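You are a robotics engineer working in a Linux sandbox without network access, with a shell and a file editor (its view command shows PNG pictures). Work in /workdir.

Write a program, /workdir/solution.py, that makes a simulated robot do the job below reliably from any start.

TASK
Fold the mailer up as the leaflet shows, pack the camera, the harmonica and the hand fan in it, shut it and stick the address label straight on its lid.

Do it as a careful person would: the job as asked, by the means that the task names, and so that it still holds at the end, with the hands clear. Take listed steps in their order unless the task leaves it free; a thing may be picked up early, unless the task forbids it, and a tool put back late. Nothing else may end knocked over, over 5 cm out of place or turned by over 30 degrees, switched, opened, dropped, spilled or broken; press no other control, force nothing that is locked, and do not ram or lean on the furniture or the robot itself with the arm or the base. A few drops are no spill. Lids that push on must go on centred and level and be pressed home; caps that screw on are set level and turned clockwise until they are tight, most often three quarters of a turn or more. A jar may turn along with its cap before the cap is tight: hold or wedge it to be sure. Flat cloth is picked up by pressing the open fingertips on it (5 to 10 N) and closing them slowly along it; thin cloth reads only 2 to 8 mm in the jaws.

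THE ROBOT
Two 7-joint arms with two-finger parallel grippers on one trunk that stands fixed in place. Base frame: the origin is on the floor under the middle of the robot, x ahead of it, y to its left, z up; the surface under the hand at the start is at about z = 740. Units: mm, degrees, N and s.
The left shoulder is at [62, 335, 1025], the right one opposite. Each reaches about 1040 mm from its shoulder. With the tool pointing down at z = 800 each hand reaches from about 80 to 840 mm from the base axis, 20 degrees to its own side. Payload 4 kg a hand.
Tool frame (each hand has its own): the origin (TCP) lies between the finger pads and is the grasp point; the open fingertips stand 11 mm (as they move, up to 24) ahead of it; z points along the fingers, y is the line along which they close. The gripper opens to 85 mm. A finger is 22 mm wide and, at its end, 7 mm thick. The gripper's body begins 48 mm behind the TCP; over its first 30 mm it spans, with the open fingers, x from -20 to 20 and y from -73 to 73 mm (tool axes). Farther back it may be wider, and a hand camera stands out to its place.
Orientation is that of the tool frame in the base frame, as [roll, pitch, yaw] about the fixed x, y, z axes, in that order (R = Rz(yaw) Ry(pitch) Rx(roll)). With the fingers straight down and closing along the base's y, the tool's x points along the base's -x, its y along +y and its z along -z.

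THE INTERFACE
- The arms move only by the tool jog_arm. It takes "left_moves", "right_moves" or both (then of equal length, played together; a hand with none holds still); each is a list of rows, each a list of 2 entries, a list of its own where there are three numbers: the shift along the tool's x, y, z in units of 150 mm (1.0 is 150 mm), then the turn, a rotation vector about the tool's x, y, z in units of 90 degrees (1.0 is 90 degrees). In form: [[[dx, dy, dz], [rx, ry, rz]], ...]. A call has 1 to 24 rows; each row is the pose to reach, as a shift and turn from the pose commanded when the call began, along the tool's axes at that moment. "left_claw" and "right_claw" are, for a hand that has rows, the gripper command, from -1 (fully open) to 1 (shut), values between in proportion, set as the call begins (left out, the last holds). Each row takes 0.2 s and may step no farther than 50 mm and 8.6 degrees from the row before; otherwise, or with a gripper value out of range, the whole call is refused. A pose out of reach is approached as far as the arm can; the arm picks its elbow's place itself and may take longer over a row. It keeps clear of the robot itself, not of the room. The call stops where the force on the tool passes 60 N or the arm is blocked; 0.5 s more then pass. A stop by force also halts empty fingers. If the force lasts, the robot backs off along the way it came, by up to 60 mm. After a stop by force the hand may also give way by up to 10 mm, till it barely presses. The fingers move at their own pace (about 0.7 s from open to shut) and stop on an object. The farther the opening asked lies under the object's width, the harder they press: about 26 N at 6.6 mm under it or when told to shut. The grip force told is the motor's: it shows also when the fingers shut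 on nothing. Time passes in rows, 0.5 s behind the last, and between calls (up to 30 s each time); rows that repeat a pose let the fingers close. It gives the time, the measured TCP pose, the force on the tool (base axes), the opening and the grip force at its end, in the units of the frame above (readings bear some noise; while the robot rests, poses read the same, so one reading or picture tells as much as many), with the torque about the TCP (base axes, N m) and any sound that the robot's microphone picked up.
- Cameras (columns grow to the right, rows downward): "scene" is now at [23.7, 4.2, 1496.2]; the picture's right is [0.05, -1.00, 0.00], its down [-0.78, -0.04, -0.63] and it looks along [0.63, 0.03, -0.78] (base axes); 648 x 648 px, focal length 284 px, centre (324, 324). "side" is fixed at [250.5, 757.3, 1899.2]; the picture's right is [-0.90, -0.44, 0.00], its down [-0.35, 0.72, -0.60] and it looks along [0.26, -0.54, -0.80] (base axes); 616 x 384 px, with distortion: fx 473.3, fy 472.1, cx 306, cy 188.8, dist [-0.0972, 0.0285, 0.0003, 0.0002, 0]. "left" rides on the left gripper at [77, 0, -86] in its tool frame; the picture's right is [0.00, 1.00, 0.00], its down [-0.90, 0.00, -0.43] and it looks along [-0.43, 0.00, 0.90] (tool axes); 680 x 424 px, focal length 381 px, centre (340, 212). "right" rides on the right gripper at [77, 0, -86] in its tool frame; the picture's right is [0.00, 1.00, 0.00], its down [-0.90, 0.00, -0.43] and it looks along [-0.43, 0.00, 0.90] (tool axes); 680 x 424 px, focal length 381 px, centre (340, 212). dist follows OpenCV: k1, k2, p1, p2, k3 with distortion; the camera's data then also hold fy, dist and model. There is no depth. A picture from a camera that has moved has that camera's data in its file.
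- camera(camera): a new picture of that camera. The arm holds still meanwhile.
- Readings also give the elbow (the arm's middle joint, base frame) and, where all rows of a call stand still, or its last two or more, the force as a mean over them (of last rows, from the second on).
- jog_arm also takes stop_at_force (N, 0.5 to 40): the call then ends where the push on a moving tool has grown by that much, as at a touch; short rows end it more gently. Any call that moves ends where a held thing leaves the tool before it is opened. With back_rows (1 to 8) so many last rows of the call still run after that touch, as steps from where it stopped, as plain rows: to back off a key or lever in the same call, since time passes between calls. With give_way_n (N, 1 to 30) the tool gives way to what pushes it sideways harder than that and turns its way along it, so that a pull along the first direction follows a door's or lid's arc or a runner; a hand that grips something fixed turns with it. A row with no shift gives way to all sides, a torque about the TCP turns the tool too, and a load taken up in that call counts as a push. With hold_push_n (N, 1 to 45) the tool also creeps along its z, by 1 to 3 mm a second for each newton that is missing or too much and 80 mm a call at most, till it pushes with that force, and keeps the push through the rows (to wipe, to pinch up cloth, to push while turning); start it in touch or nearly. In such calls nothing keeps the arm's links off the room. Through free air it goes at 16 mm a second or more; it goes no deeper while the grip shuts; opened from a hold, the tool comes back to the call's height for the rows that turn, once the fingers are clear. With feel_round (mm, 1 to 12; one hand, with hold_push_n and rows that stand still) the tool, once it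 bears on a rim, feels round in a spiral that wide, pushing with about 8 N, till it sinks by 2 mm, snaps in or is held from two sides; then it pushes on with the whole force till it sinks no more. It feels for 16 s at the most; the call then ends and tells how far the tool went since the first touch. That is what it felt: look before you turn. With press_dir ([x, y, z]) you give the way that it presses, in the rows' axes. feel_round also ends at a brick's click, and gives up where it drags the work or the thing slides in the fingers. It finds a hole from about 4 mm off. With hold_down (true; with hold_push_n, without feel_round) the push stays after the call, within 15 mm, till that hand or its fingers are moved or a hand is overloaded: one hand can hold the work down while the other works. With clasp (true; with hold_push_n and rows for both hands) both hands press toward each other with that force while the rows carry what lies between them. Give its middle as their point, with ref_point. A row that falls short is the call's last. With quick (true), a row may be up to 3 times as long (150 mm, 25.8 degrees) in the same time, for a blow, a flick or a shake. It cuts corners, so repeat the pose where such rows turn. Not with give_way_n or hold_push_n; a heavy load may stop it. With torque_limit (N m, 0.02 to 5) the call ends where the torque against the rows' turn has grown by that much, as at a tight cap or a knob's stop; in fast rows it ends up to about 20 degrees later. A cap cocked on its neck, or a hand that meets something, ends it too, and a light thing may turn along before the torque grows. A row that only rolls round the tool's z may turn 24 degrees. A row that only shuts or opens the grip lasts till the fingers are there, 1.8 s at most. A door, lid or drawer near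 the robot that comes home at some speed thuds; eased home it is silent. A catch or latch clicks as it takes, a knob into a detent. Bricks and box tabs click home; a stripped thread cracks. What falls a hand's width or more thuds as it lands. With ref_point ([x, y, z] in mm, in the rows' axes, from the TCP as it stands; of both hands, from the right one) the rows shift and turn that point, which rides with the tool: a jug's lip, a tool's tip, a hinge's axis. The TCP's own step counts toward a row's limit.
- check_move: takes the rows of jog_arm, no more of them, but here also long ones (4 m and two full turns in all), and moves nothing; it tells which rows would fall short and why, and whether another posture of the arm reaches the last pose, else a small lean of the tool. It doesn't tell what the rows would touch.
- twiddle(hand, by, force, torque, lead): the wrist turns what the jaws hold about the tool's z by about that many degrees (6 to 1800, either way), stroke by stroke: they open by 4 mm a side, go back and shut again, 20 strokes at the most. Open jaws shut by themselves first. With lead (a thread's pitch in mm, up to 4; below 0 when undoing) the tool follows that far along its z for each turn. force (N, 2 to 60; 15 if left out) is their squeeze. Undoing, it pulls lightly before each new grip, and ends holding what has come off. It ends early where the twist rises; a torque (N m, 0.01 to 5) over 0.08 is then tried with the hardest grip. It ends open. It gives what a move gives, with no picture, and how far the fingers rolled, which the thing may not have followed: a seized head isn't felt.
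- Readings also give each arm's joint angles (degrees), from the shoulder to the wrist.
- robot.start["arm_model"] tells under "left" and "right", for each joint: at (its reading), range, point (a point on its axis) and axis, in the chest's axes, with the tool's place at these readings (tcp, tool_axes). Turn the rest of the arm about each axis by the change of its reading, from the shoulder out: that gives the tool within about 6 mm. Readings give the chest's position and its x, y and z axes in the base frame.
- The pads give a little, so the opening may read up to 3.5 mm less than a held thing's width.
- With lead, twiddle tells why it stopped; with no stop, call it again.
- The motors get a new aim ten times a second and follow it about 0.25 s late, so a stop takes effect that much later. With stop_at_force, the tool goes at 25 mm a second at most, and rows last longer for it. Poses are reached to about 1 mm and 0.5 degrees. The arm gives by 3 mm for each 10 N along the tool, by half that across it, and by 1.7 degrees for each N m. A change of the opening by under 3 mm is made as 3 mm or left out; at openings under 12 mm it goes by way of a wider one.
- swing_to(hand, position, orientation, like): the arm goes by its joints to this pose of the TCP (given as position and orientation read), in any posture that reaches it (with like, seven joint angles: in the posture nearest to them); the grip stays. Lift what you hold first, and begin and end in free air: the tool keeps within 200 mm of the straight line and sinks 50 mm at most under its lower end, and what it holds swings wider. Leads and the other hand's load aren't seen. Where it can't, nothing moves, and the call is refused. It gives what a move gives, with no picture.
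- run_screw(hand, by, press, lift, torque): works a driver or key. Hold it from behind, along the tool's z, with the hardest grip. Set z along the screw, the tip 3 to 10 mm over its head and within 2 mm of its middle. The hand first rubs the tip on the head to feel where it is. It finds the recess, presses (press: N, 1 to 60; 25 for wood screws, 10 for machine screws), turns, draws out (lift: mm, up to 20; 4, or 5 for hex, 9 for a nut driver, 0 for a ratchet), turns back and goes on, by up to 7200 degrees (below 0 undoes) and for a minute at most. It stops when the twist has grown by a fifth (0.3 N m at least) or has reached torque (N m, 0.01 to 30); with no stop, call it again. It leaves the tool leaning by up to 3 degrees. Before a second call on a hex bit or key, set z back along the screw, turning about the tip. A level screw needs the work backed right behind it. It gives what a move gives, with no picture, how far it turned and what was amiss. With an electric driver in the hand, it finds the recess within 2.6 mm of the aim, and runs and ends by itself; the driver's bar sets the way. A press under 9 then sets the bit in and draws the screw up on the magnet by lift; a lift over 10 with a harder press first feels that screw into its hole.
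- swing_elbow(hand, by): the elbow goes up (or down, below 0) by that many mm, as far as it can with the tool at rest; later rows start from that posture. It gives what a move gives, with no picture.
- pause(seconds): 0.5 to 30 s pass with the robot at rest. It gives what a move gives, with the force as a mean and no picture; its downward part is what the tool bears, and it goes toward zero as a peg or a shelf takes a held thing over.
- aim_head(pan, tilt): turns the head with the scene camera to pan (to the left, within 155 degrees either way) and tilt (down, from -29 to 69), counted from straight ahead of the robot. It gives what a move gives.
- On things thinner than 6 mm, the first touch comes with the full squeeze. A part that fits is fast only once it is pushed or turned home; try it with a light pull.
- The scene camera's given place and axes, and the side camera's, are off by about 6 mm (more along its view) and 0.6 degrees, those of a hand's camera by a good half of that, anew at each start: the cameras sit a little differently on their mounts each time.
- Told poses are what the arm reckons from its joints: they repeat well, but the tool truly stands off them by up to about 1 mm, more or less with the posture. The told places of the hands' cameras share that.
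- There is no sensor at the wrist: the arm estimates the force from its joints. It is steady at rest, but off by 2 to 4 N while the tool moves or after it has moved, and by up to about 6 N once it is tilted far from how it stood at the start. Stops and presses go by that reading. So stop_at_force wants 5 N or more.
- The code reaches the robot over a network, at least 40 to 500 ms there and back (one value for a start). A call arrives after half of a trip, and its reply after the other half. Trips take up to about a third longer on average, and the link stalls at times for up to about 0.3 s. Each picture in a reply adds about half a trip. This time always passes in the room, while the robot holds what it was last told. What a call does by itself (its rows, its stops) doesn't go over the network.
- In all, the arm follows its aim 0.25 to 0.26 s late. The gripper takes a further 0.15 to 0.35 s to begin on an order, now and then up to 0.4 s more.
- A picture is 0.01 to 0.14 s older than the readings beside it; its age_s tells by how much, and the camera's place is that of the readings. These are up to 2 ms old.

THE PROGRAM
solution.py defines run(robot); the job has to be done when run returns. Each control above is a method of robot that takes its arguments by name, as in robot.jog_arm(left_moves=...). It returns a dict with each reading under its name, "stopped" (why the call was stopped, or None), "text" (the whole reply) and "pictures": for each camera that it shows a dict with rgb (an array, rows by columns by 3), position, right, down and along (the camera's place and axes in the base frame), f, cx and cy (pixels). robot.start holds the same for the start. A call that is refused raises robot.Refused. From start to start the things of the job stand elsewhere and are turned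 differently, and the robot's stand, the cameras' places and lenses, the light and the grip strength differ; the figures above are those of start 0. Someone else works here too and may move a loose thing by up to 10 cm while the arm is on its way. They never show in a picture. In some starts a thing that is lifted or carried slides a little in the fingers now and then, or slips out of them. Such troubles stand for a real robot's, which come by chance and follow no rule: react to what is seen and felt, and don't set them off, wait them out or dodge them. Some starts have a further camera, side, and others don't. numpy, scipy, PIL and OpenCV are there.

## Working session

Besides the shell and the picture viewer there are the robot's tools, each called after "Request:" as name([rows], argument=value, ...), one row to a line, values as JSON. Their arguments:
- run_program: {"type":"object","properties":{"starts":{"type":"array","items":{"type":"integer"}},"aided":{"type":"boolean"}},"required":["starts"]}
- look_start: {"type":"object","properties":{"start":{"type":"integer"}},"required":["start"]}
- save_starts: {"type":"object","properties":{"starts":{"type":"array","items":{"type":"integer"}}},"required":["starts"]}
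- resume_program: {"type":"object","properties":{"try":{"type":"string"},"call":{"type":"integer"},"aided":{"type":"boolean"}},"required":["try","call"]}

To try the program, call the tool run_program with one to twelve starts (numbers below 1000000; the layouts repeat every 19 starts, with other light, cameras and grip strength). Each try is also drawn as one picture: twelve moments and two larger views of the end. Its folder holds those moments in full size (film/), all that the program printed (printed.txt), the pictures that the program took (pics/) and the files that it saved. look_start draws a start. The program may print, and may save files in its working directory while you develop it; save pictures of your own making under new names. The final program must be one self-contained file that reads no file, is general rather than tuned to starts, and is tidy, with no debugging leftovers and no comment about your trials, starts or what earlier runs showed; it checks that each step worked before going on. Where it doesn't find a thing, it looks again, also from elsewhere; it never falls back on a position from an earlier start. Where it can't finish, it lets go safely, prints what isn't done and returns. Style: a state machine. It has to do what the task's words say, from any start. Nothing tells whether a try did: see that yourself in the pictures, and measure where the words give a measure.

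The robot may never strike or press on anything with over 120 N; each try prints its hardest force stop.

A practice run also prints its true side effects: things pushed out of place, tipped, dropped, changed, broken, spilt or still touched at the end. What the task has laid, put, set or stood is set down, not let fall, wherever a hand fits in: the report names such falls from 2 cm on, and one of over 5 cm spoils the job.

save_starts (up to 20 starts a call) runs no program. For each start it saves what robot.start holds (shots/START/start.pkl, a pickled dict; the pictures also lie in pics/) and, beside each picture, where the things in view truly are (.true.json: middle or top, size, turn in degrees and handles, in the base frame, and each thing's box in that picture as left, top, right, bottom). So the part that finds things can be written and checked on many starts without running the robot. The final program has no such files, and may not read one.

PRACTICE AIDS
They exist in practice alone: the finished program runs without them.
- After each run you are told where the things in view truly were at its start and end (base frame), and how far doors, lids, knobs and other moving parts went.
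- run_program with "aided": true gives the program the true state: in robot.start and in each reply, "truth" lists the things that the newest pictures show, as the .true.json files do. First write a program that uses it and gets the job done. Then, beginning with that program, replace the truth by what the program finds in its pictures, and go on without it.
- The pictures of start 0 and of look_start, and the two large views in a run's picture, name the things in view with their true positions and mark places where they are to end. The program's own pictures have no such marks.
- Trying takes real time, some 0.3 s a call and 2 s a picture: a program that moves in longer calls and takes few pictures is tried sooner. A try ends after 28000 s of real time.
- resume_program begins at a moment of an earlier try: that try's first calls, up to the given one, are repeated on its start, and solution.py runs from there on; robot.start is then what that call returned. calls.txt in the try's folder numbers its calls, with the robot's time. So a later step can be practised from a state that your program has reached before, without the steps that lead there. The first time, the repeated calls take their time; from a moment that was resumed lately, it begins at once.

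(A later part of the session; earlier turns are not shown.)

```bash
cd /workdir && cat src/c_eyes.py
```

```text
# ---------------------------------------------------------------------------------------------------- seeing

CAMERAS = ("scene", "left", "right")
# The map of the table that pictures are laid on: the size of a cell, the first cell's place, and cells along x and y.
CELL, MAP_CORNER, MAP_SIZE = 4.0, np.array([100.0, -760.0]), (250, 380)


def ramp(values, low, high):
    return np.clip((values - low) / (high - low), 0, 1).astype(np.float32)


def sample(layer, pixels):
    """A layer's values at an array of pixels; nothing (NaN) outside of it."""
    pixels = pixels.astype(np.float32)
    return cv2.remap(layer, pixels[..., 0], pixels[..., 1], cv2.INTER_LINEAR, borderValue=math.nan)


def cover(shape, parts):
    """The mask that convex parts cover, each given by its corners in pixels."""
    mask = np.zeros(shape, np.float32)
    for corners in parts:
        cv2.fillConvexPoly(mask, cv2.convexHull(np.rint(np.clip(corners, -9e3, 9e3) * 16).astype(np.int32)), 1, shift=4)
    return mask


def map_cells(points):
    """The places of points on the map, as column and row."""
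    return ((points[..., :2] - MAP_CORNER) / CELL)[..., ::-1]


def map_points(height):
    rows, columns = np.indices(MAP_SIZE)
    return np.dstack([MAP_CORNER[0] + CELL * rows, MAP_CORNER[1] + CELL * columns, np.full(MAP_SIZE, TABLE + height)])


def best_match(evidence, shape, yaws, rim):
    """The score and place of a shape that covers the most evidence on the map, with the least of it round about."""
    best = (-math.inf, None)
    half = int((np.linalg.norm(np.vstack(shape({"x": 0, "y": 0, "yaw": 0}))[:, :2], axis=1).max() + rim) / CELL) + 2
    padded = cv2.copyMakeBorder(np.nan_to_num(evidence), *[half] * 4, cv2.BORDER_CONSTANT, value=0)
    for yaw in yaws:
        inner = cover((2 * half + 1,) * 2, [part[:, 1::-1] / CELL + half for part in shape({"x": 0, "y": 0, "yaw": yaw})])
        ring = cv2.dilate(inner, cv2.getStructuringElement(cv2.MORPH_ELLIPSE, (2 * int(rim / CELL) + 1,) * 2)) - inner
        scores = cv2.matchTemplate(padded, inner / inner.sum() - ring / ring.sum(), cv2.TM_CCORR) / 2
        _, score, _, (column, row) = cv2.minMaxLoc(scores)
        if score > best[0]:
            best = score, {"x": MAP_CORNER[0] + CELL * row, "y": MAP_CORNER[1] + CELL * column, "yaw": float(yaw)}
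    return best


class View:
    """A picture, sorted by colour into layers from 0 to 1."""

    def __init__(self, camera, picture):
        self.camera = camera
        self.position = np.array(picture["position"], float)
        self.axes = np.column_stack([picture[name] for name in ("right", "down", "along")])
        self.focal, self.centre = picture["f"], np.array([picture["cx"], picture["cy"]]) - 0.5
        rgb = cv2.GaussianBlur(np.asarray(picture["rgb"], np.float32), (0, 0), 0.7) + 4
        green, blue = np.log(rgb[..., 1] / rgb[..., 0]), np.log(rgb[..., 2] / rgb[..., 1])
        teal = (green > 0.14) & (np.abs(blue) < 0.22)
        tint = (np.median(green[teal]), np.median(blue[teal])) if teal.mean() > 0.02 else (0.27, -0.06)
        green, blue = green - tint[0], blue - tint[1]
        self.size = green.shape
        self.table = ramp(green, -0.27, -0.03) * ramp(blue, 0.35, 0.2)
        self.card = ramp(green, -0.28, -0.38) * ramp(blue, -0.08, -0.18)
        self.white = ramp(green, -0.08, -0.2) * ramp(blue, -0.2, -0.08) * ramp(rgb.min(axis=2), 70, 130)
        self.other = 1 - self.table
        # For each kind of thing, a layer that falls across its rim and one that confirms it just within.
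        self.rims = {"card": (ramp(green, 0, -0.44), self.card),
                     "item": (self.other, self.other),
                     "label": (self.white, self.white)}

    def hide(self, mask):
        """Keeps the masked pixels from being taken for an item."""
        self.other[mask > 0] = math.nan

    def project(self, points, mounts):
        error = np.array([mounts[self.camera, k] for k in range(6)])
        seen = ((points - self.position) @ self.axes - error[:3]) @ turn(error[3:])
        return self.centre + self.focal * seen[..., :2] / np.maximum(seen[..., 2:], 1.0)

    def rim_points(self, parts):
        """Points along the outline of convex parts in pixels: weights on the parts' corners, and outward normals."""
        pixels, weights, normals, start = np.vstack(parts), [], [], 0
        for corners in parts:
            hull = start + cv2.convexHull(corners.astype(np.float32), returnPoints=False)[:, 0]
            start += len(corners)
            for a, b in zip(hull, np.roll(hull, -1)):
                along = pixels[b] - pixels[a]
                count = min(60, int(np.linalg.norm(along) / 4))
                for share in (np.arange(count) + 0.5) / max(count, 1):
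                    weights.append(np.zeros(len(pixels)))
                    weights[-1][[a, b]] = 1 - share, share
                    normals.append(np.array([along[1], -along[0]]) / np.linalg.norm(along))
        weights, normals = np.reshape(weights, (-1, len(pixels))), np.reshape(normals, (-1, 2))
        if not len(weights):
            return weights, normals
        beyond = (weights @ pixels)[:, None] + normals[:, None] * [[2.0], [4.5]]
        free = sample(cover(self.size, parts), beyond).max(axis=1) < 0.5
        return weights[free], normals[free]

    def rim_gaps(self, kind, points, normals, reach):
        """How many pixels outside of each point a rim of that kind is seen; NaN where there is none."""
        offsets = np.arange(-int(reach) - 4, int(reach) + 5.0)
        falling, within = (sample(layer, points[:, None] + normals[:, None] * offsets[:, None]) for layer in self.rims[kind])
        falling, within = (np.lib.stride_tricks.sliding_window_view(p, 9, axis=1) for p in (falling, within))
        high, low = falling[..., 1:3].mean(axis=2), falling[..., 6:8].mean(axis=2)
        usable = (high - low > 0.55) & (low < 0.25) & (within[..., :3].max(axis=2) > 0.6)
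        merit = np.where(usable, falling[..., 3] - falling[..., 5] - 0.4 * np.abs(offsets[4:-4]) / reach, -9)
        pick = np.arange(len(points)), merit.argmax(axis=1)
        shares = np.clip((falling[pick][:, 2:7] - low[pick][:, None]) / np.maximum(high - low, 0.1)[pick][:, None], 0, 1)
        return np.where(usable[pick], offsets[4:-4][pick[1]] + shares.sum(axis=1) - 2.5, math.nan)


class Eyes:
    """Takes pictures and fits shapes to them. A thing is a dict of the values that its shape depends on."""

    def __init__(self, arms):
        self.arms = arms
        self.mounts = {(camera, k): 0.0 for camera in CAMERAS for k in range(6)}

    def view(self, camera):
        view = View(camera, self.arms.call("camera", camera=camera)["pictures"][camera])
        for side in HAND:
            if HAND[side] == camera:
                view.hide(self.silhouette(view, finger_shape(self.arms.pose(side), self.arms.opening(side))))
        return view

    def silhouette(self, view, parts):
        return cover(view.size, [view.project(part, self.mounts) for part in parts])

    def on_map(self, view, layer, height):
        return sample(layer, view.project(map_points(height), self.mounts))

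    def fit(self, views, kind, shape, thing, spreads, reaches=(14, 9, 6, 4, 3, 3)):
        """Adjusts the values named in spreads till the shape's outline lies on the rims in the views.

        Gives the thing and the share of its outline that was found. The cameras' mounts may be among the values."""
        values, names = {**self.mounts, **thing}, list(spreads)
        first = np.array([values[name] for name in names], float)
        prior = np.diag([spreads[name] ** -2.0 for name in names])
        now, found = first.copy(), 0.0
        for reach in reaches:
            values.update(zip(names, now))
            parts = shape(values)
            trials = [{**values, name: values[name] + 0.05} for name in names]
            moved = [np.vstack(parts if name in self.mounts else shape(trial)) for name, trial in zip(names, trials)]
            matrix, vector, hits = prior.copy(), prior @ (first - now), [0.0]
            for view in views:
                projected = [view.project(part, values) for part in parts]
                weights, normals = view.rim_points(projected)
                if not len(weights):
                    continue
                pixels = np.vstack(projected)
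                scale = view.focal / np.linalg.norm(np.vstack(parts).mean(axis=0) - view.position)
                gaps = view.rim_gaps(kind, weights @ pixels, normals, reach * scale + 1)
                seen, noise = np.isfinite(gaps), math.hypot(0.5, scale)
                slopes = np.array([(weights @ (view.project(corners, trial) - pixels) * normals).sum(axis=1) / 0.05
                                   for corners, trial in zip(moved, trials)])[:, seen]
                trust = 1 / (1 + (gaps[seen] / (noise * reach / 3)) ** 2) / noise ** 2
                matrix += slopes * trust @ slopes.T
                vector += slopes * trust @ gaps[seen]
                hits += list(np.abs(gaps) < 2 * noise)
            now += np.linalg.solve(matrix, vector)
            found = float(np.mean(hits))
        values.update(zip(names, now))
        self.mounts = {name: values[name] for name in self.mounts}
        return {name: values[name] for name in thing}, found

    def find_blank(self, view):
        """The flat mailer, or None."""
        flat = dict.fromkeys(FOLDS, 0.0)
        evidence = self.on_map(view, 2 * view.card - 1, 0)
        score, place = best_match(evidence, lambda thing: mailer_shape({**flat, **thing}), range(-180, 180, 4), 24)
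        if score < 0.5:
            return None
        return self.fit([view], "card", mailer_shape, {**flat, **place}, {"x": 10, "y": 10, "yaw": 4})[0]

    def bare_table(self, view, parts):
        """The cells of the map where the table is bare, or would be without these parts."""
        table = np.nan_to_num(self.on_map(view, view.table, 0)) > 0.5
        top = cover(MAP_SIZE, [np.argwhere(cv2.erode(np.uint8(table), np.ones((5, 5))))[:, ::-1]]) > 0
        hidden = self.on_map(view, cv2.dilate(self.silhouette(view, parts), np.ones((7, 7))), 0) > 0
        return table | hidden & top

    def find_label(self, view):
        """The label on its feeder, or None. All of it is white but for its print and a band along its far edge."""
        white = np.nan_to_num(self.on_map(view, view.white, FEEDER_TOP))
        evidence = 2 * cv2.morphologyEx(white, cv2.MORPH_CLOSE, np.ones((7, 7))) - 1
        plain = cuboid(LABEL[0] - 20, LABEL[1], 0, 0) - [10, 0, 0]
        score, place = best_match(evidence, lambda thing: [Frame.of(thing).place(plain)], range(-75, 76, 3), 20)
        if score < 0.7:
            return None
        shape = block_shape(*LABEL, FEEDER_TOP, FEEDER_TOP)
        return self.fit([view], "label", shape, place, {"x": 8, "y": 8, "yaw": 4}, (8, 6, 4, 3, 3))[0]

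    def likeness(self, view, name, place):
        """Up to 1: how well an item there covers something that has bare table at its sides and beyond its ends."""
        length, width, height = ITEMS[name]
        sizes = ((length + 10, width + 14), (length + 32, width / 2), (length, width + 36))
        blocks = [item_shape(name)(place)] + [block_shape(*size, 0, height)(place) for size in sizes]
        corners = view.project(blocks[2][0], self.mounts)
        if corners.min() < 0 or np.any(corners >= view.size[::-1]):
            return 0.0
        body, margin, ends, sides = (self.silhouette(view, block) > 0 for block in blocks)
        around = [np.nan_to_num(view.other[mask & ~margin], nan=0.2) for mask in (ends, sides)]
        return float(np.nan_to_num(view.other[body]).mean() - sum(a.sum() / max(1, len(a)) for a in around))

    def find_item(self, view, name):
        """An item lying on the table, or None."""
        length, width, height = ITEMS[name]
        evidence = np.nan_to_num(self.on_map(view, 2 * view.other - 1, height / 2))
        best = (0.76, None)
        for _ in range(4):
            score, rough = best_match(evidence, block_shape(length + 6, width + 6, 0, 0), range(-90, 90, 6), 14)
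            if score < 0.35:
                break
            for half_turn in (0, 180) if TAPER[name] else (0,):
                place = {**rough, "yaw": rough["yaw"] + half_turn}
                place = self.fit([view], "item", item_shape(name), place, {"x": 8, "y": 8, "yaw": 6}, (10, 6, 4, 3, 3))[0]
                best = max(best, (self.likeness(view, name, place), place), key=lambda entry: entry[0])
            evidence *= 1 - cover(MAP_SIZE, [map_cells(block_shape(length + 20, width + 20, 0, 0)(rough)[0])])
        return best[1]

    def calibrate(self, views, mailer):
        """Finds how the cameras sit on their mounts, from views of the flat mailer, and gives its true place."""
        spreads = {name: 4.0 if name[1] < 3 else 0.4 for name in self.mounts}
        spreads.update({name: 1.7 * spread for name, spread in spreads.items() if name[0] == "scene"})
        spreads.update(x=30, y=30, yaw=5)
        return self.fit(views, "card", mailer_shape, mailer, spreads, (30, 24, 18, 12, 8, 5, 4, 3, 3))

    def follow(self, views, mailer, worked):
        """The mailer's place and angles now. The creases that were worked are searched over their whole range."""
        evidence = [view.card - view.table for view in views]
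        areas = [(np.linalg.norm(Frame.of(mailer).origin - view.position) / view.focal) ** 2 for view in views]

        def merit(trial):
            parts = mailer_shape(trial)
            seen = sum(area * (layer * self.silhouette(view, parts)).sum()
                       for view, layer, area in zip(views, evidence, areas))
            return seen / len(views) - 4 * sum(abs(trial[name] - mailer[name]) for name in worked)

        best = mailer
        for size in (16, 8, 4):
            for name in worked:
                angles = [best[name], *range(-60 if name in ("lid", "flap") else 0, 125, 8)]
                best = max(({**best, name: angle} for angle in angles), key=merit)
            for _ in range(8):
                steps = [("x", size), ("y", size), ("yaw", size / 2)]
                trials = [best] + [{**best, name: best[name] + sign * step} for name, step in steps for sign in (-1, 1)]
                best = max(trials, key=merit)
                if best is trials[0]:
                    break
        spreads = {"x": 10, "y": 10, "yaw": 5, **{name: 3 if name in worked else 0.7 for name in FOLDS}}
        return self.fit(views, "card", mailer_shape, best, spreads)
```

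```bash
cd /workdir && cat src/d_poses.py
```

```text
# ---------------------------------------------------------------------------------------------------- poses
# Each takes the mailer's frame, mirrored for the right hand.

def pinch_front(box, v, angle, depth=27, lean=0):
    """Fingers on both faces of the front wall, which stands at an angle."""
    return box.swung(box.pose((-64, v, 69 - depth), 90, lean, 90), (-64, v, CARD / 2), (0, angle - 90, 0))


def under_front(box, angle, radius, lean, opening=38, up=0, height=0):
    """The open hand's near finger against the front wall's underside, so far up from its tip."""
    point = outside("front", -64 - radius, 35, front=angle)[0]
    return box.pose(point + height * UP, 90, lean, 180, (0, opening / 2, tip_reach(opening) - up))


def behind_lid(box, angle, v=99):
    """Fingertips under the lid's wing, with the back wall at an angle."""
    radius, lean, toward = (np.interp(angle, [17, 40, 60, 90, 112, 140], row) for row in (
        [130, 130, 126, 120, 120, 120], [74, 76, 72, 60, 52, 40], [90, 82, 72, 65, 60, 60]))
    return box.touch(outside("back", 64 + radius, v, back=angle), 90, lean, toward)


def behind_front(box, angle, radius=57):
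    spot = outside("front", -64 - radius, 35, front=angle)
    return box.touch(spot, 270, np.interp(angle, [70, 150], [20, 15]), 180)


def behind_front_ear(box, angle):
    return box.touch(outside("front_ear", -102, 144, front=90, front_ear=angle), 0, 15, 90)


def behind_back_ear(box, wall, angle, gap=0):
    """Fingertips behind the ear of the back wall, which stands at an angle and gives way a little."""
    spot = outside("back_ear", 100, 144, back=wall - np.interp(angle, [0, 40], [0, 6]), back_ear=angle)
    return box.touch(spot, 0, 55, np.interp(angle, [60, 150], [88, 112]), gap)


def behind_side(box, angle, yaw=90):
    """Fingertips behind the three panels of a side wall, which stand in line at an angle."""
    spot = outside("inner", -20 * angle / 90, 225, outer=angle)
    return box.touch(spot, yaw, np.interp(angle, [35, 55, 90], [56, 58, 30]), np.interp(angle, [40, 90], [90, 105]))


def pinch_lid(box, depth=26, **angles):
    """Fingers on both faces of the lid's upper corner."""
    way = np.array([cos(55), sin(55), 0])
    tip = np.array([254, 90, CARD / 2]) - depth * way
    tip, wrist, camera = folded("lid", [tip, tip + way, tip + [way[1], -way[0], 0]], angles)
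    return box.pinch(tip, wrist - tip, camera - tip)


def pinch_flap(box, lid, flap=0, depth=28):
    """Fingers on both faces of the tuck flap, with the back wall upright."""
    way = np.array([cos(25), sin(25), 0])
    tip = np.array([320 - depth, 35, CARD / 2])
    angles = {"back": 90, "lid": lid, "flap": flap}
    tip, wrist, camera = folded("flap", [tip, tip + way, tip + [way[1], -way[0], 0]], angles)
    return box.pinch(tip, wrist - tip, camera - tip)


def pinch_tab(frame, point, slope, slant):
    """Fingers on both faces of the label's near edge, which slopes up toward the robot.

    At a slant of 90 they lie along that edge, from the left; at 180 they come straight at it."""
    to_tab, to_left = np.array([-cos(slope), 0, sin(slope)]), np.array([0.0, 1.0, 0.0])
    return frame.pinch(point, sin(slant) * to_left - cos(slant) * to_tab, sin(slant) * to_tab + cos(slant) * to_left)


def wrist_of(pose):
    return backed(pose, 309.5)[0]


def shoulder_of(side):
    return np.array([62.0, 335.0 * side, 1025.0])


def over(side, point, yaw, opening):
    """Fingertips at a point in the base frame, pointing down or leaning as little as the arm's reach asks for."""
    toward = azimuth(shoulder_of(side) - point)
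    for lean in range(0, 45, 2):
        pose = ROOM.pose(ROOM.local(point), yaw, lean, toward, (0, 0, tip_reach(opening)))
        if np.linalg.norm(wrist_of(pose) - shoulder_of(side)) < 700:
            break
    return pose


# ---------------------------------------------------------------------------------------------------- planning

# Where the left hand goes lower than the feeder's top while the box is folded, in the mailer's frame.
LOW_HAND = [(-122, 135), (-49, 272), (-13, 300), (0, 307), (132, 298), (147, 205), (119, 130)]


def along_outline(corners, spacing=20):
    corners = np.array(corners, float)[:, :2]
    ends = zip(corners, np.roll(corners, -1, axis=0))
    return np.pad(np.vstack([np.linspace(a, b, 2 + int(math.dist(a, b) / spacing)) for a, b in ends]), ((0, 0), (0, 1)))


def room_map(free):
    """How far each cell of the map lies inside the free area; negative outside of it."""
    within, without = (cv2.distanceTransform(np.uint8(mask), cv2.DIST_L2, 5) for mask in (free, ~free))
    return CELL * (within - without)


def room_by(thing, length, width, points, shift=0):
    """How far points keep from a thing's footprint, whose middle may lie ahead of the thing's place."""
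    gaps = np.abs(Frame.of(thing).local(points)[:, :2] - [shift, 0]) - [length / 2, width / 2]
    return np.min(np.linalg.norm(np.maximum(gaps, 0), axis=1) + np.minimum(gaps.max(axis=1), 0))


def room_by_feeder(label, points):
    return room_by(label, 140, 120, points, shift=27)


def sheet_points():
    """Points round the panels that stay on the table while the mailer is slid by its front wall."""
    half = np.vstack([along_outline(OUTLINES[panel]) for panel in ("flap", "wing", "back_ear", "outer", "inner")])
    return np.vstack([half, half * [1, -1, 1]])


def sliding_way(mailer, spot):
    return [{name: mailer[name] + share * (spot[name] - mailer[name]) for name in spot} for share in np.linspace(1, 0.1, 7)]


def in_the_way(items, mailer, spot):
    """The names of the items that the mailer would meet on its way to a spot."""
    sheet = sheet_points()
    swept = np.vstack([Frame.of(place).place(sheet) for place in sliding_way(mailer, spot)])
    return [name for name, item in items.items() if room_by(item, *ITEMS[name][:2], swept) < 6]


def choose_spot(bare, mailer, label, items):
    """The place to fold the mailer on: room for the sheet and its way there, and both wrists within reach."""
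    table_room, sheet, low_hand = room_map(bare), sheet_points(), along_outline(LOW_HAND)
    left, right = ROOM, ROOM.mirrored(RIGHT)
    poses = [(LEFT, pinch_front(left, 35, 132)), (LEFT, pinch_front(left, 35, 68)), (RIGHT, behind_front(right, 50, 62)),
             (RIGHT, behind_lid(right, 17, 180)), (RIGHT, behind_lid(right, 48, 200)), (RIGHT, behind_lid(right, 142)),
             (RIGHT, pinch_lid(right, -25, back=60)), (RIGHT, pinch_lid(right, back=90, lid=-41))]
    poses += [(box.side, behind_back_ear(box, 65, angle)) for box in (left, right) for angle in (0, 150)]
    wrists, shoulders = ROOM.local([wrist_of(pose) for _, pose in poses]), [shoulder_of(side) for side, _ in poses]

    def room(place):
        return np.nan_to_num(sample(table_room, map_cells(Frame.of(place).place(sheet))[None])).min()

    def cost(spot):
        spans = np.linalg.norm(Frame.of(spot).place(wrists) - shoulders, axis=1)
        total = 2 * max(0, spans.max() - 710) + 2 * max(0, 265 - spans.min()) + 3 * max(0, 14 - room(spot))
        total += 2 * max(0, 14 - room_by_feeder(label, Frame.of(spot).place(low_hand)))
        return total + 0.06 * math.hypot(spot["x"] - 455, spot["y"]) + 0.4 * abs(spot["yaw"])

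    def way_cost(spot):
        squeeze = min(6, room(mailer)) - min(map(room, sliding_way(mailer, spot)))
        return 3 * max(0, squeeze) + 7 * len(in_the_way(items, mailer, spot))

    spots = [{"x": float(x), "y": float(y), "yaw": float(yaw)}
             for x in range(390, 521, 6) for y in range(-170, 71, 10) for yaw in range(-30, 16, 5)]
    return min(sorted(spots, key=cost)[:400], key=lambda spot: cost(spot) + way_cost(spot))


def free_place(bare, mailer, spot, items, name):
    """The nearest place for an item that is clear of the other items and of the mailer's way."""
    parts = [part for place in [mailer, *sliding_way(mailer, spot)] for part in mailer_shape({**mailer, **place})]
    parts += [block_shape(*ITEMS[other][:2], 0, 0)(item)[0] for other, item in items.items() if other != name]
    room = room_map(bare & (cover(MAP_SIZE, [map_cells(part) for part in parts]) == 0))
    points = map_points(0)[..., :2]
    costs = np.linalg.norm(points - [items[name]["x"], items[name]["y"]], axis=2)
    costs += 20 * np.maximum(0, ITEMS[name][0] / 2 + 35 - room) + 20 * np.maximum(0, points[..., 0] - 700)
    return points[np.unravel_index(costs.argmin(), MAP_SIZE)]


def closing_spot(spot, label):
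    """The place to pack and shut the box on: straight ahead of the robot, as far as the feeder allows."""
    outline = along_outline(cuboid(180, 216, 0, 0)[[0, 2, 6, 4]])
    spots = [{"x": max(462.0, spot["x"] - 15), "y": float(y), "yaw": 0.0} for y in range(10, -61, -10)]
    return next((spot for spot in spots if room_by_feeder(label, Frame.of(spot).place(outline)) > 25), spots[-1])
```

```bash
cd /workdir && sed -n 1,330p src/e_job.py
```

```text
# ---------------------------------------------------------------------------------------------------- the job

HOME_JOINTS = [5.0, 30.0, -30.0, 75.0, 15.0, 80.0, 145.0]
# Where each item goes in the box: u, v, the height that it rests on, and the yaw of its length.
PACKING = {"camera": (3, 24, CARD, 0), "harmonica": (3, -33, CARD, 0), "hand fan": (-8, 0, CARD + 20, 90)}


def require(condition, complaint):
    if not condition:
        raise Trouble(complaint)


def apart(thing, other, period=360):
    """How far two places lie apart, with a degree counting as a millimetre."""
    return math.hypot(thing["x"] - other["x"], thing["y"] - other["y"], wrap(thing["yaw"] - other["yaw"], period))


class Job:
    """What is known of the things, and the action of each state."""

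    def __init__(self, robot):
        self.arms = Arms(robot)
        self.eyes = Eyes(self.arms)
        self.mailer = self.label = self.spot = self.bare = self.hold = None
        self.items = {}
        self.holding = {}

    # ---- looking and holding

    def box(self, side=LEFT):
        return Frame.of(self.mailer, side)

    def park(self, *sides, height=150):
        """Takes hands to their places beside the mailer, from where their cameras see it."""
        goals = {side: Frame(self.mailer["x"], self.mailer["y"], 0, side).pose((-25, 215, 300), 0, 40, 90) for side in sides}
        away = {side: goal for side, goal in goals.items() if np.linalg.norm(goal[0] - self.arms.aim[side][0]) > 30}
        if away:
            self.arms.travel(away, height, dict.fromkeys(away, 0))

    def look(self, expected=None, hands=None):
        """Brings the mailer's place up to date, and the angles of creases that were worked since the last look."""
        expected = expected or {}
        hands = [side for side in HAND if side not in self.holding] if hands is None else hands
        self.park(*hands)
        views = [self.eyes.view(camera) for camera in ("scene", *(HAND[side] for side in hands))]
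        self.mailer, _ = self.eyes.follow(views, {**self.mailer, **expected}, list(expected))

    def pinch(self, side, what):
        width = self.arms.grip(side, 0)
        self.holding[side] = what
        require(1.5 < width < 5.5, f"the {what} is not in the fingers")

    def let_go(self, side, opening=45):
        if self.holding.pop(side, None):
            self.arms.grip(side, opening)
            self.arms.back_off(side, 70)

    def hold_front(self, side, lean=15):
        """Pinches the front wall upright with that hand, which keeps the mailer from sliding."""
        if self.holding.get(side) == "front wall":
            return
        if self.holding.get(-side) == "front wall":
            self.let_go(-side)
            self.look()
        box, v, angle = self.box(side), 55 - (lean - 15) * 0.3, self.mailer["front"]
        self.arms.travel({side: pinch_front(box, v, angle, -10, lean)}, 110, {side: 40})
        self.arms.go(side, pinch_front(box, v, angle, 27, lean), step=15)
        self.pinch(side, "front wall")
        self.arms.go(side, pinch_front(box, v, 90, 27, lean), step=12, swing=5)
        self.mailer["front"] = 90.0

    def press(self, side, u, v, yaw, lean, toward, depth=8, drag=(0, 0, 0)):
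        """Holds the flat mailer down with the fingertips, and takes the sideways strain out of the arm."""
        arms, box = self.arms, self.box(side)
        above, near, down = (box.pose((u, v, z), yaw, lean, toward) for z in (40, 12, -depth))
        arms.travel({side: above}, 100, {side: 0})
        arms.go(side, near, down, step=6)
        strain = (arms.force(side) - box.way(drag)) * [1, 1, 0]
        arms.go(side, (down[0] + 0.5 * strain, down[1]), step=4)
        self.holding[side] = "base"

    def release(self, side):
        self.holding.pop(side)
        self.arms.lift(side, 25, step=12)
        self.arms.back_off(side, 50)

    def slide(self, side, spot):
        """Slides the mailer by the pinched front wall."""
        arms, box, goal = self.arms, self.box(), Frame.of(spot)
        position, axes = arms.aim[side]
        held = goal.place(box.local(position)), goal.axes @ box.axes.T @ axes
        arms.go(side, raised(arms.aim[side], 3), raised(held, 3), held, step=12, swing=3)
        self.mailer.update(spot)

    # ---- getting ready

    def clear_view(self):
        """Takes both hands out to the sides, with the wrists in the posture that the job needs."""
        arms = self.arms
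        for side in (RIGHT, LEFT):
            aside = ROOM.mirrored(side).pose((440, 470, 300))
            if arms.read(side, "joint angles")[6] < 0:
                arms.call("swing_to", hand=HAND[side], position=aside[0].tolist(), orientation=[180, 0, 180], like=HOME_JOINTS)
                arms.aim[side] = arms.pose(side)
            else:
                arms.travel({side: aside}, 300)

    def search(self, find, sides, last=None):
        """Looks over the table with the hands' cameras, first where a thing was last seen, till it is found."""
        for side in sides:
            places = [(x, side * y) for y in (330, 120, 520) for x in (430, 640, 300)]
            for x, y in ([(last["x"], last["y"])] if last else []) + places:
                self.arms.travel({side: over(side, np.array([x, y, TABLE + 300]), 0, 85)}, 300, {side: 85})
                thing = find(self.table_view(side))
                if thing:
                    return thing
            self.arms.travel({side: ROOM.mirrored(side).pose((440, 470, 300))}, 300)
        return None

    def table_view(self, side):
        """A view from that hand in which the mailer is not taken for an item."""
        view = self.eyes.view(HAND[side])
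        if self.mailer:
            view.hide(self.eyes.silhouette(view, mailer_shape(self.mailer)))
        return view

    def survey(self):
        """Finds the mailer, calibrates the cameras on it, and finds the label and the items."""
        arms, eyes = self.arms, self.eyes
        self.clear_view()
        views = [eyes.view("scene")]
        mailer = eyes.find_blank(views[0]) or self.search(eyes.find_blank, HAND)
        require(mailer, "the mailer was not found")
        x, y, _ = Frame.of(mailer).place((60, 0, 0))
        for point, yaw, toward in (((60, 200, 320), 170, 130), ((-60, 200, 320), 0, 90)):
            goals = {side: Frame(min(x, 560), y, 0, side).pose(point, yaw, 35, toward) for side in HAND}
            arms.travel(goals, 300, dict.fromkeys(HAND, 0))
            views += [eyes.view(HAND[side]) for side in HAND]
        self.mailer, found = eyes.calibrate(views, mailer)
        require(found > 0.4, "the views of the mailer do not agree")
        self.label = eyes.find_label(views[0]) or self.search(eyes.find_label, [LEFT])
        require(self.label, "the label was not found")
        self.search(self.spy_items, [RIGHT])
        parts = [item_shape(name)(item)[0] for name, item in self.items.items()]
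        self.bare = eyes.bare_table(views[0], parts + mailer_shape(self.mailer))

    def spy_items(self, view):
        """Notes the items that a view shows, and tells whether all are known."""
        found = {name: self.eyes.find_item(view, name) for name in ITEMS if name not in self.items}
        self.items.update({name: item for name, item in found.items() if item})
        return len(self.items) == len(ITEMS)

    def make_room(self):
        """Picks the spot to fold the mailer on, and sets aside the items that are in its way."""
        arms = self.arms
        self.spot = choose_spot(self.bare, self.mailer, self.label, self.items)
        for name in in_the_way(self.items, self.mailer, self.spot):
            grasp = self.pick(name)
            x, y = free_place(self.bare, self.mailer, self.spot, self.items, name)
            goal = grasp[0] + [x - self.items[name]["x"], y - self.items[name]["y"], 0], grasp[1]
            arms.go(RIGHT, raised(grasp, 35), raised(goal, 35), step=25, carrying=True)
            self.set_down(name, goal, 30)
            arms.lift(RIGHT, 100)
            self.items[name].update(x=x, y=y)

    # ---- folding the box

    def raise_front(self):
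        """Scoops up the front wall, slides the mailer to its spot by it, and creases it."""
        arms = self.arms
        if self.mailer["front"] > 55:
            self.hold_front(LEFT, lean=0)
        else:
            self.gather_front()
        self.park(RIGHT)
        self.slide(LEFT, self.spot)
        self.look({"front": 90.0})
        require(apart(self.mailer, self.spot) < 25, "the mailer did not follow the hand")
        box, held = self.box(), arms.aim[LEFT]
        angles = [*range(97, 133, 7), *range(124, 67, -8)]
        arms.go(LEFT, *(box.swung(held, (-64, 0, CARD / 2), (0, angle - 90, 0)) for angle in angles))
        self.mailer["front"] = 68.0

    def gather_front(self):
        """Gets a finger under the front wall and leads it up into the jaws, while the other hand holds the base."""
        arms = self.arms
        for _ in range(3):
            box, toward = self.box(), 90 - max(0, -self.mailer["yaw"])
            arms.travel({RIGHT: box.mirrored(RIGHT).pose((35, -20, 40), toward + 90, 42, toward),
                         LEFT: under_front(box, 0, 73, 6.5, height=45)}, 120, {LEFT: 38, RIGHT: 0})
            seen = self.mailer["front"] < 10 and self.eyes.find_blank(self.eyes.view("scene"))
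            if not seen or apart(seen, self.mailer) < 6:
                break
            self.mailer = seen
            self.look()
        self.press(RIGHT, 35, -20, toward + 90, 42, toward, depth=12, drag=(5, 0, 0))
        angle = self.mailer["front"]
        if angle < 10:
            arms.go(LEFT, *(under_front(box, 0, 73, 6.5, height=height) for height in (6, -4)), step=6)
            arms.go(LEFT, under_front(box, 0, 55.5, 6.5, height=-4), *(under_front(box, a, 55.5, 6.5) for a in (0, 6)), step=3)
            scoop = ((14, 55.5, 7), (22, 56, 9), (30, 57, 11), (38, 58, 12), (46, 59, 12))
            arms.go(LEFT, *(under_front(box, *key) for key in scoop), step=5)
            arms.go(LEFT, under_front(box, 34, 70, 12), under_front(box, 26, 80, 12), step=15)
            angle = 17
        arms.grip(LEFT, 60)
        lead = [(angle - 2, 76, 12)] + [(a, np.interp(a, [25, 55], [61, 65]), np.interp(a, [30, 55], [12, 3]))
                                        for a in np.linspace(angle - 2, 55, 5)]
        arms.go(LEFT, *(under_front(box, *key, 60, 15) for key in lead), pinch_front(box, 35, 90), step=6)
        self.pinch(LEFT, "front wall")
        self.mailer["front"] = 90.0
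        self.release(RIGHT)
        arms.back_off(RIGHT, 100)

    def raise_back(self):
        """Tips the mailer to get a finger under the lid, and bends the back wall up by the lid."""
        arms = self.arms
        angle = max(17, self.mailer["back"] - 8)
        if angle == 17:
            self.hold_front(LEFT, lean=0)
            box, held = self.box(), arms.aim[LEFT]
            tipped = [box.swung(held, (0, 247, 0), (-roll, 0, 0)) for roll in (5, 10, 14)]
            arms.go(LEFT, *tipped, step=15)
            arms.travel({RIGHT: behind_lid(self.box(RIGHT), angle, 180)}, 120, {RIGHT: 0})
            arms.go(RIGHT, behind_lid(self.box(RIGHT), angle), step=20)
            arms.go(LEFT, *tipped[1::-1], held, step=12)
            self.let_go(LEFT, 40)
            self.press(LEFT, -10, 20, 0, 22, 140)
            self.look({"back": 17.0}, hands=[])
            box = self.box(RIGHT)
            arms.go(RIGHT, *(behind_lid(box, a) for a in [*range(24, 105, 8), *range(98, 25, -8)]))
            self.release(LEFT)
            angle = 26
        else:
            self.let_go(LEFT)
            arms.travel({RIGHT: behind_lid(self.box(RIGHT), angle, 200)}, 120, {RIGHT: 0})
            arms.go(RIGHT, behind_lid(self.box(RIGHT), angle), step=20)
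        self.press(LEFT, -5, 182, 25, 35, 90)
        self.look({"back": angle + 15}, hands=[])
        box = self.box(RIGHT)
        arms.go(RIGHT, *(behind_lid(box, a) for a in [*np.arange(angle + 6, 105, 8), *np.linspace(110, 142, 6)]))
        arms.wait(2.5)
        arms.go(RIGHT, *(behind_lid(box, a) for a in range(134, 49, -6)), behind_lid(box, 48, 200))
        self.release(LEFT)
        self.look({"back": 65.0, "front": 68.0})
        require(self.mailer["back"] > 55, "the back wall does not stay up")

    def set_front(self):
        """Bends the front wall far over, so that it springs back to upright."""
        arms = self.arms
        self.press(LEFT, 28, 0, 0, 40, 95)
        self.look(hands=[])
        box = self.box(RIGHT)
        start = min(50, self.mailer["front"] - 15)
        arms.travel({RIGHT: box.pose((-90, 190, 130), 180, 10, 120)}, 130, {RIGHT: 0})
        arms.travel({RIGHT: behind_front(box, start, 62)}, 130)
        arms.go(RIGHT, *(behind_front(box, angle) for angle in [*np.arange(start + 12, 143, 8), *range(145, 175, 3)]))
        arms.wait(2)
        arms.go(RIGHT, *(behind_front(box, angle) for angle in range(166, 75, -6)), behind_front(box, 76, 110))
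        self.release(LEFT)
        arms.travel({RIGHT: box.pose((-40, 260, 150), 120, 30, 90)}, 150)
        self.look({"front": 90.0, ("front_ear", LEFT): -40.0, ("front_ear", RIGHT): -40.0})
        require(self.mailer["front"] > 78, "the front wall does not stay up")

    def fold_ears(self, side):
        """Folds that side's two ears far over, so that they spring back to square."""
        arms = self.arms
        self.hold_front(-side)
        box, wall = self.box(side), self.mailer["back"]
        if self.mailer["back_ear", side] < 60:
            arms.travel({side: backed(behind_back_ear(box, wall, 0, 18), 45)}, 150, {side: 0})
            arms.go(side, behind_back_ear(box, wall, 0, 18), step=20)
            arms.go(side, *(behind_back_ear(box, wall, angle) for angle in [*range(0, 151, 10), *range(138, 50, -12)]),
                    behind_back_ear(box, wall, 54, 25))
        if self.mailer["front_ear", side] < 60:
            arms.travel({side: behind_front_ear(box, -60)}, 100, {side: 0})
            arms.go(side, *(behind_front_ear(box, angle) for angle in range(-50, 171, 11)))
            arms.wait(2)
            arms.go(side, *(behind_front_ear(box, angle) for angle in range(160, 60, -10)))
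            arms.lift(side, 70)
        self.look({("back_ear", side): 80.0, ("front_ear", side): 90.0})
        require(min(self.mailer["back_ear", side], self.mailer["front_ear", side]) > 60, "an ear does not stay in")

    def raise_side(self, side):
        """Tips the mailer to get a finger under that side's wall, and bends it up."""
        arms = self.arms
        self.hold_front(-side)
        box, held = self.box(side), arms.aim[-side]
        pivot = 247 if self.mailer["outer", -side] < 15 else 104
        roll = math.degrees(math.asin(118 / (pivot + 247)))
        end = (pivot + 247) * cos(roll) - pivot
        tipped = [box.swung(held, (0, -pivot, 0), (roll * share, 0, 0)) for share in (0.25, 0.5, 0.75, 1)]
        arms.travel({side: box.pose((0, end + 50, 140), 90, 55, 90)}, 150, {side: 0})
        arms.go(-side, *tipped, step=15, swing=4)
        arms.go(side, box.pose((0, end + 22, 76), 90, 55, 90), box.pose((0, end - 22, 60), 90, 55, 90), step=20)
        arms.move({-side: [*tipped[2::-1], held], side: [behind_side(box, 35)]}, step=8, swing=3)
        arms.go(side, *(behind_side(box, angle) for angle in range(40, 91, 5)))
        arms.wait(1)
        arms.go(side, *(behind_side(box, angle) for angle in range(82, 33, -8)))
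        arms.back_off(side, 60)
        self.look({("outer", side): 44.0})
        require(self.mailer["outer", side] > 36, "a side wall does not stay up")

    def hold_lid(self, side):
        """Pinches the lid and pulls the back wall upright by it, pressing the mailer on the table."""
        arms = self.arms
        self.hold_front(-side)
        box, wall = self.box(side), self.mailer["back"]
        resting = {"back": wall, "lid": self.mailer["lid"]}

        def held(angle, sink=0):
            return raised(pinch_lid(box, back=angle, lid=min(0, 82 - angle)), -sink)

        arms.travel({side: pinch_lid(box, -25, **resting)}, 200, {side: 60})
        arms.go(side, pinch_lid(box, **resting), step=15)
        self.pinch(side, "lid")
        arms.go(side, *(held(angle) for angle in np.linspace(wall, 95, 7)))
        for sink in range(4, 13, 2):
            arms.go(side, held(95, sink))
            if arms.force(side)[2] > 18:
                break
        arms.go(side, held(101, sink), step=3)
        self.mailer.update(back=90.0, lid=-8.0)
        self.let_go(-side)

    def lock_side(self, side):
        """Rolls that side's inner wall in till its tabs click home; the first while the back wall is held upright."""
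        arms = self.arms
        if self.mailer["inner", -side] < 70:
            if side in self.holding or self.holding.get(-side) != "lid":
                self.hold_lid(-side)
```

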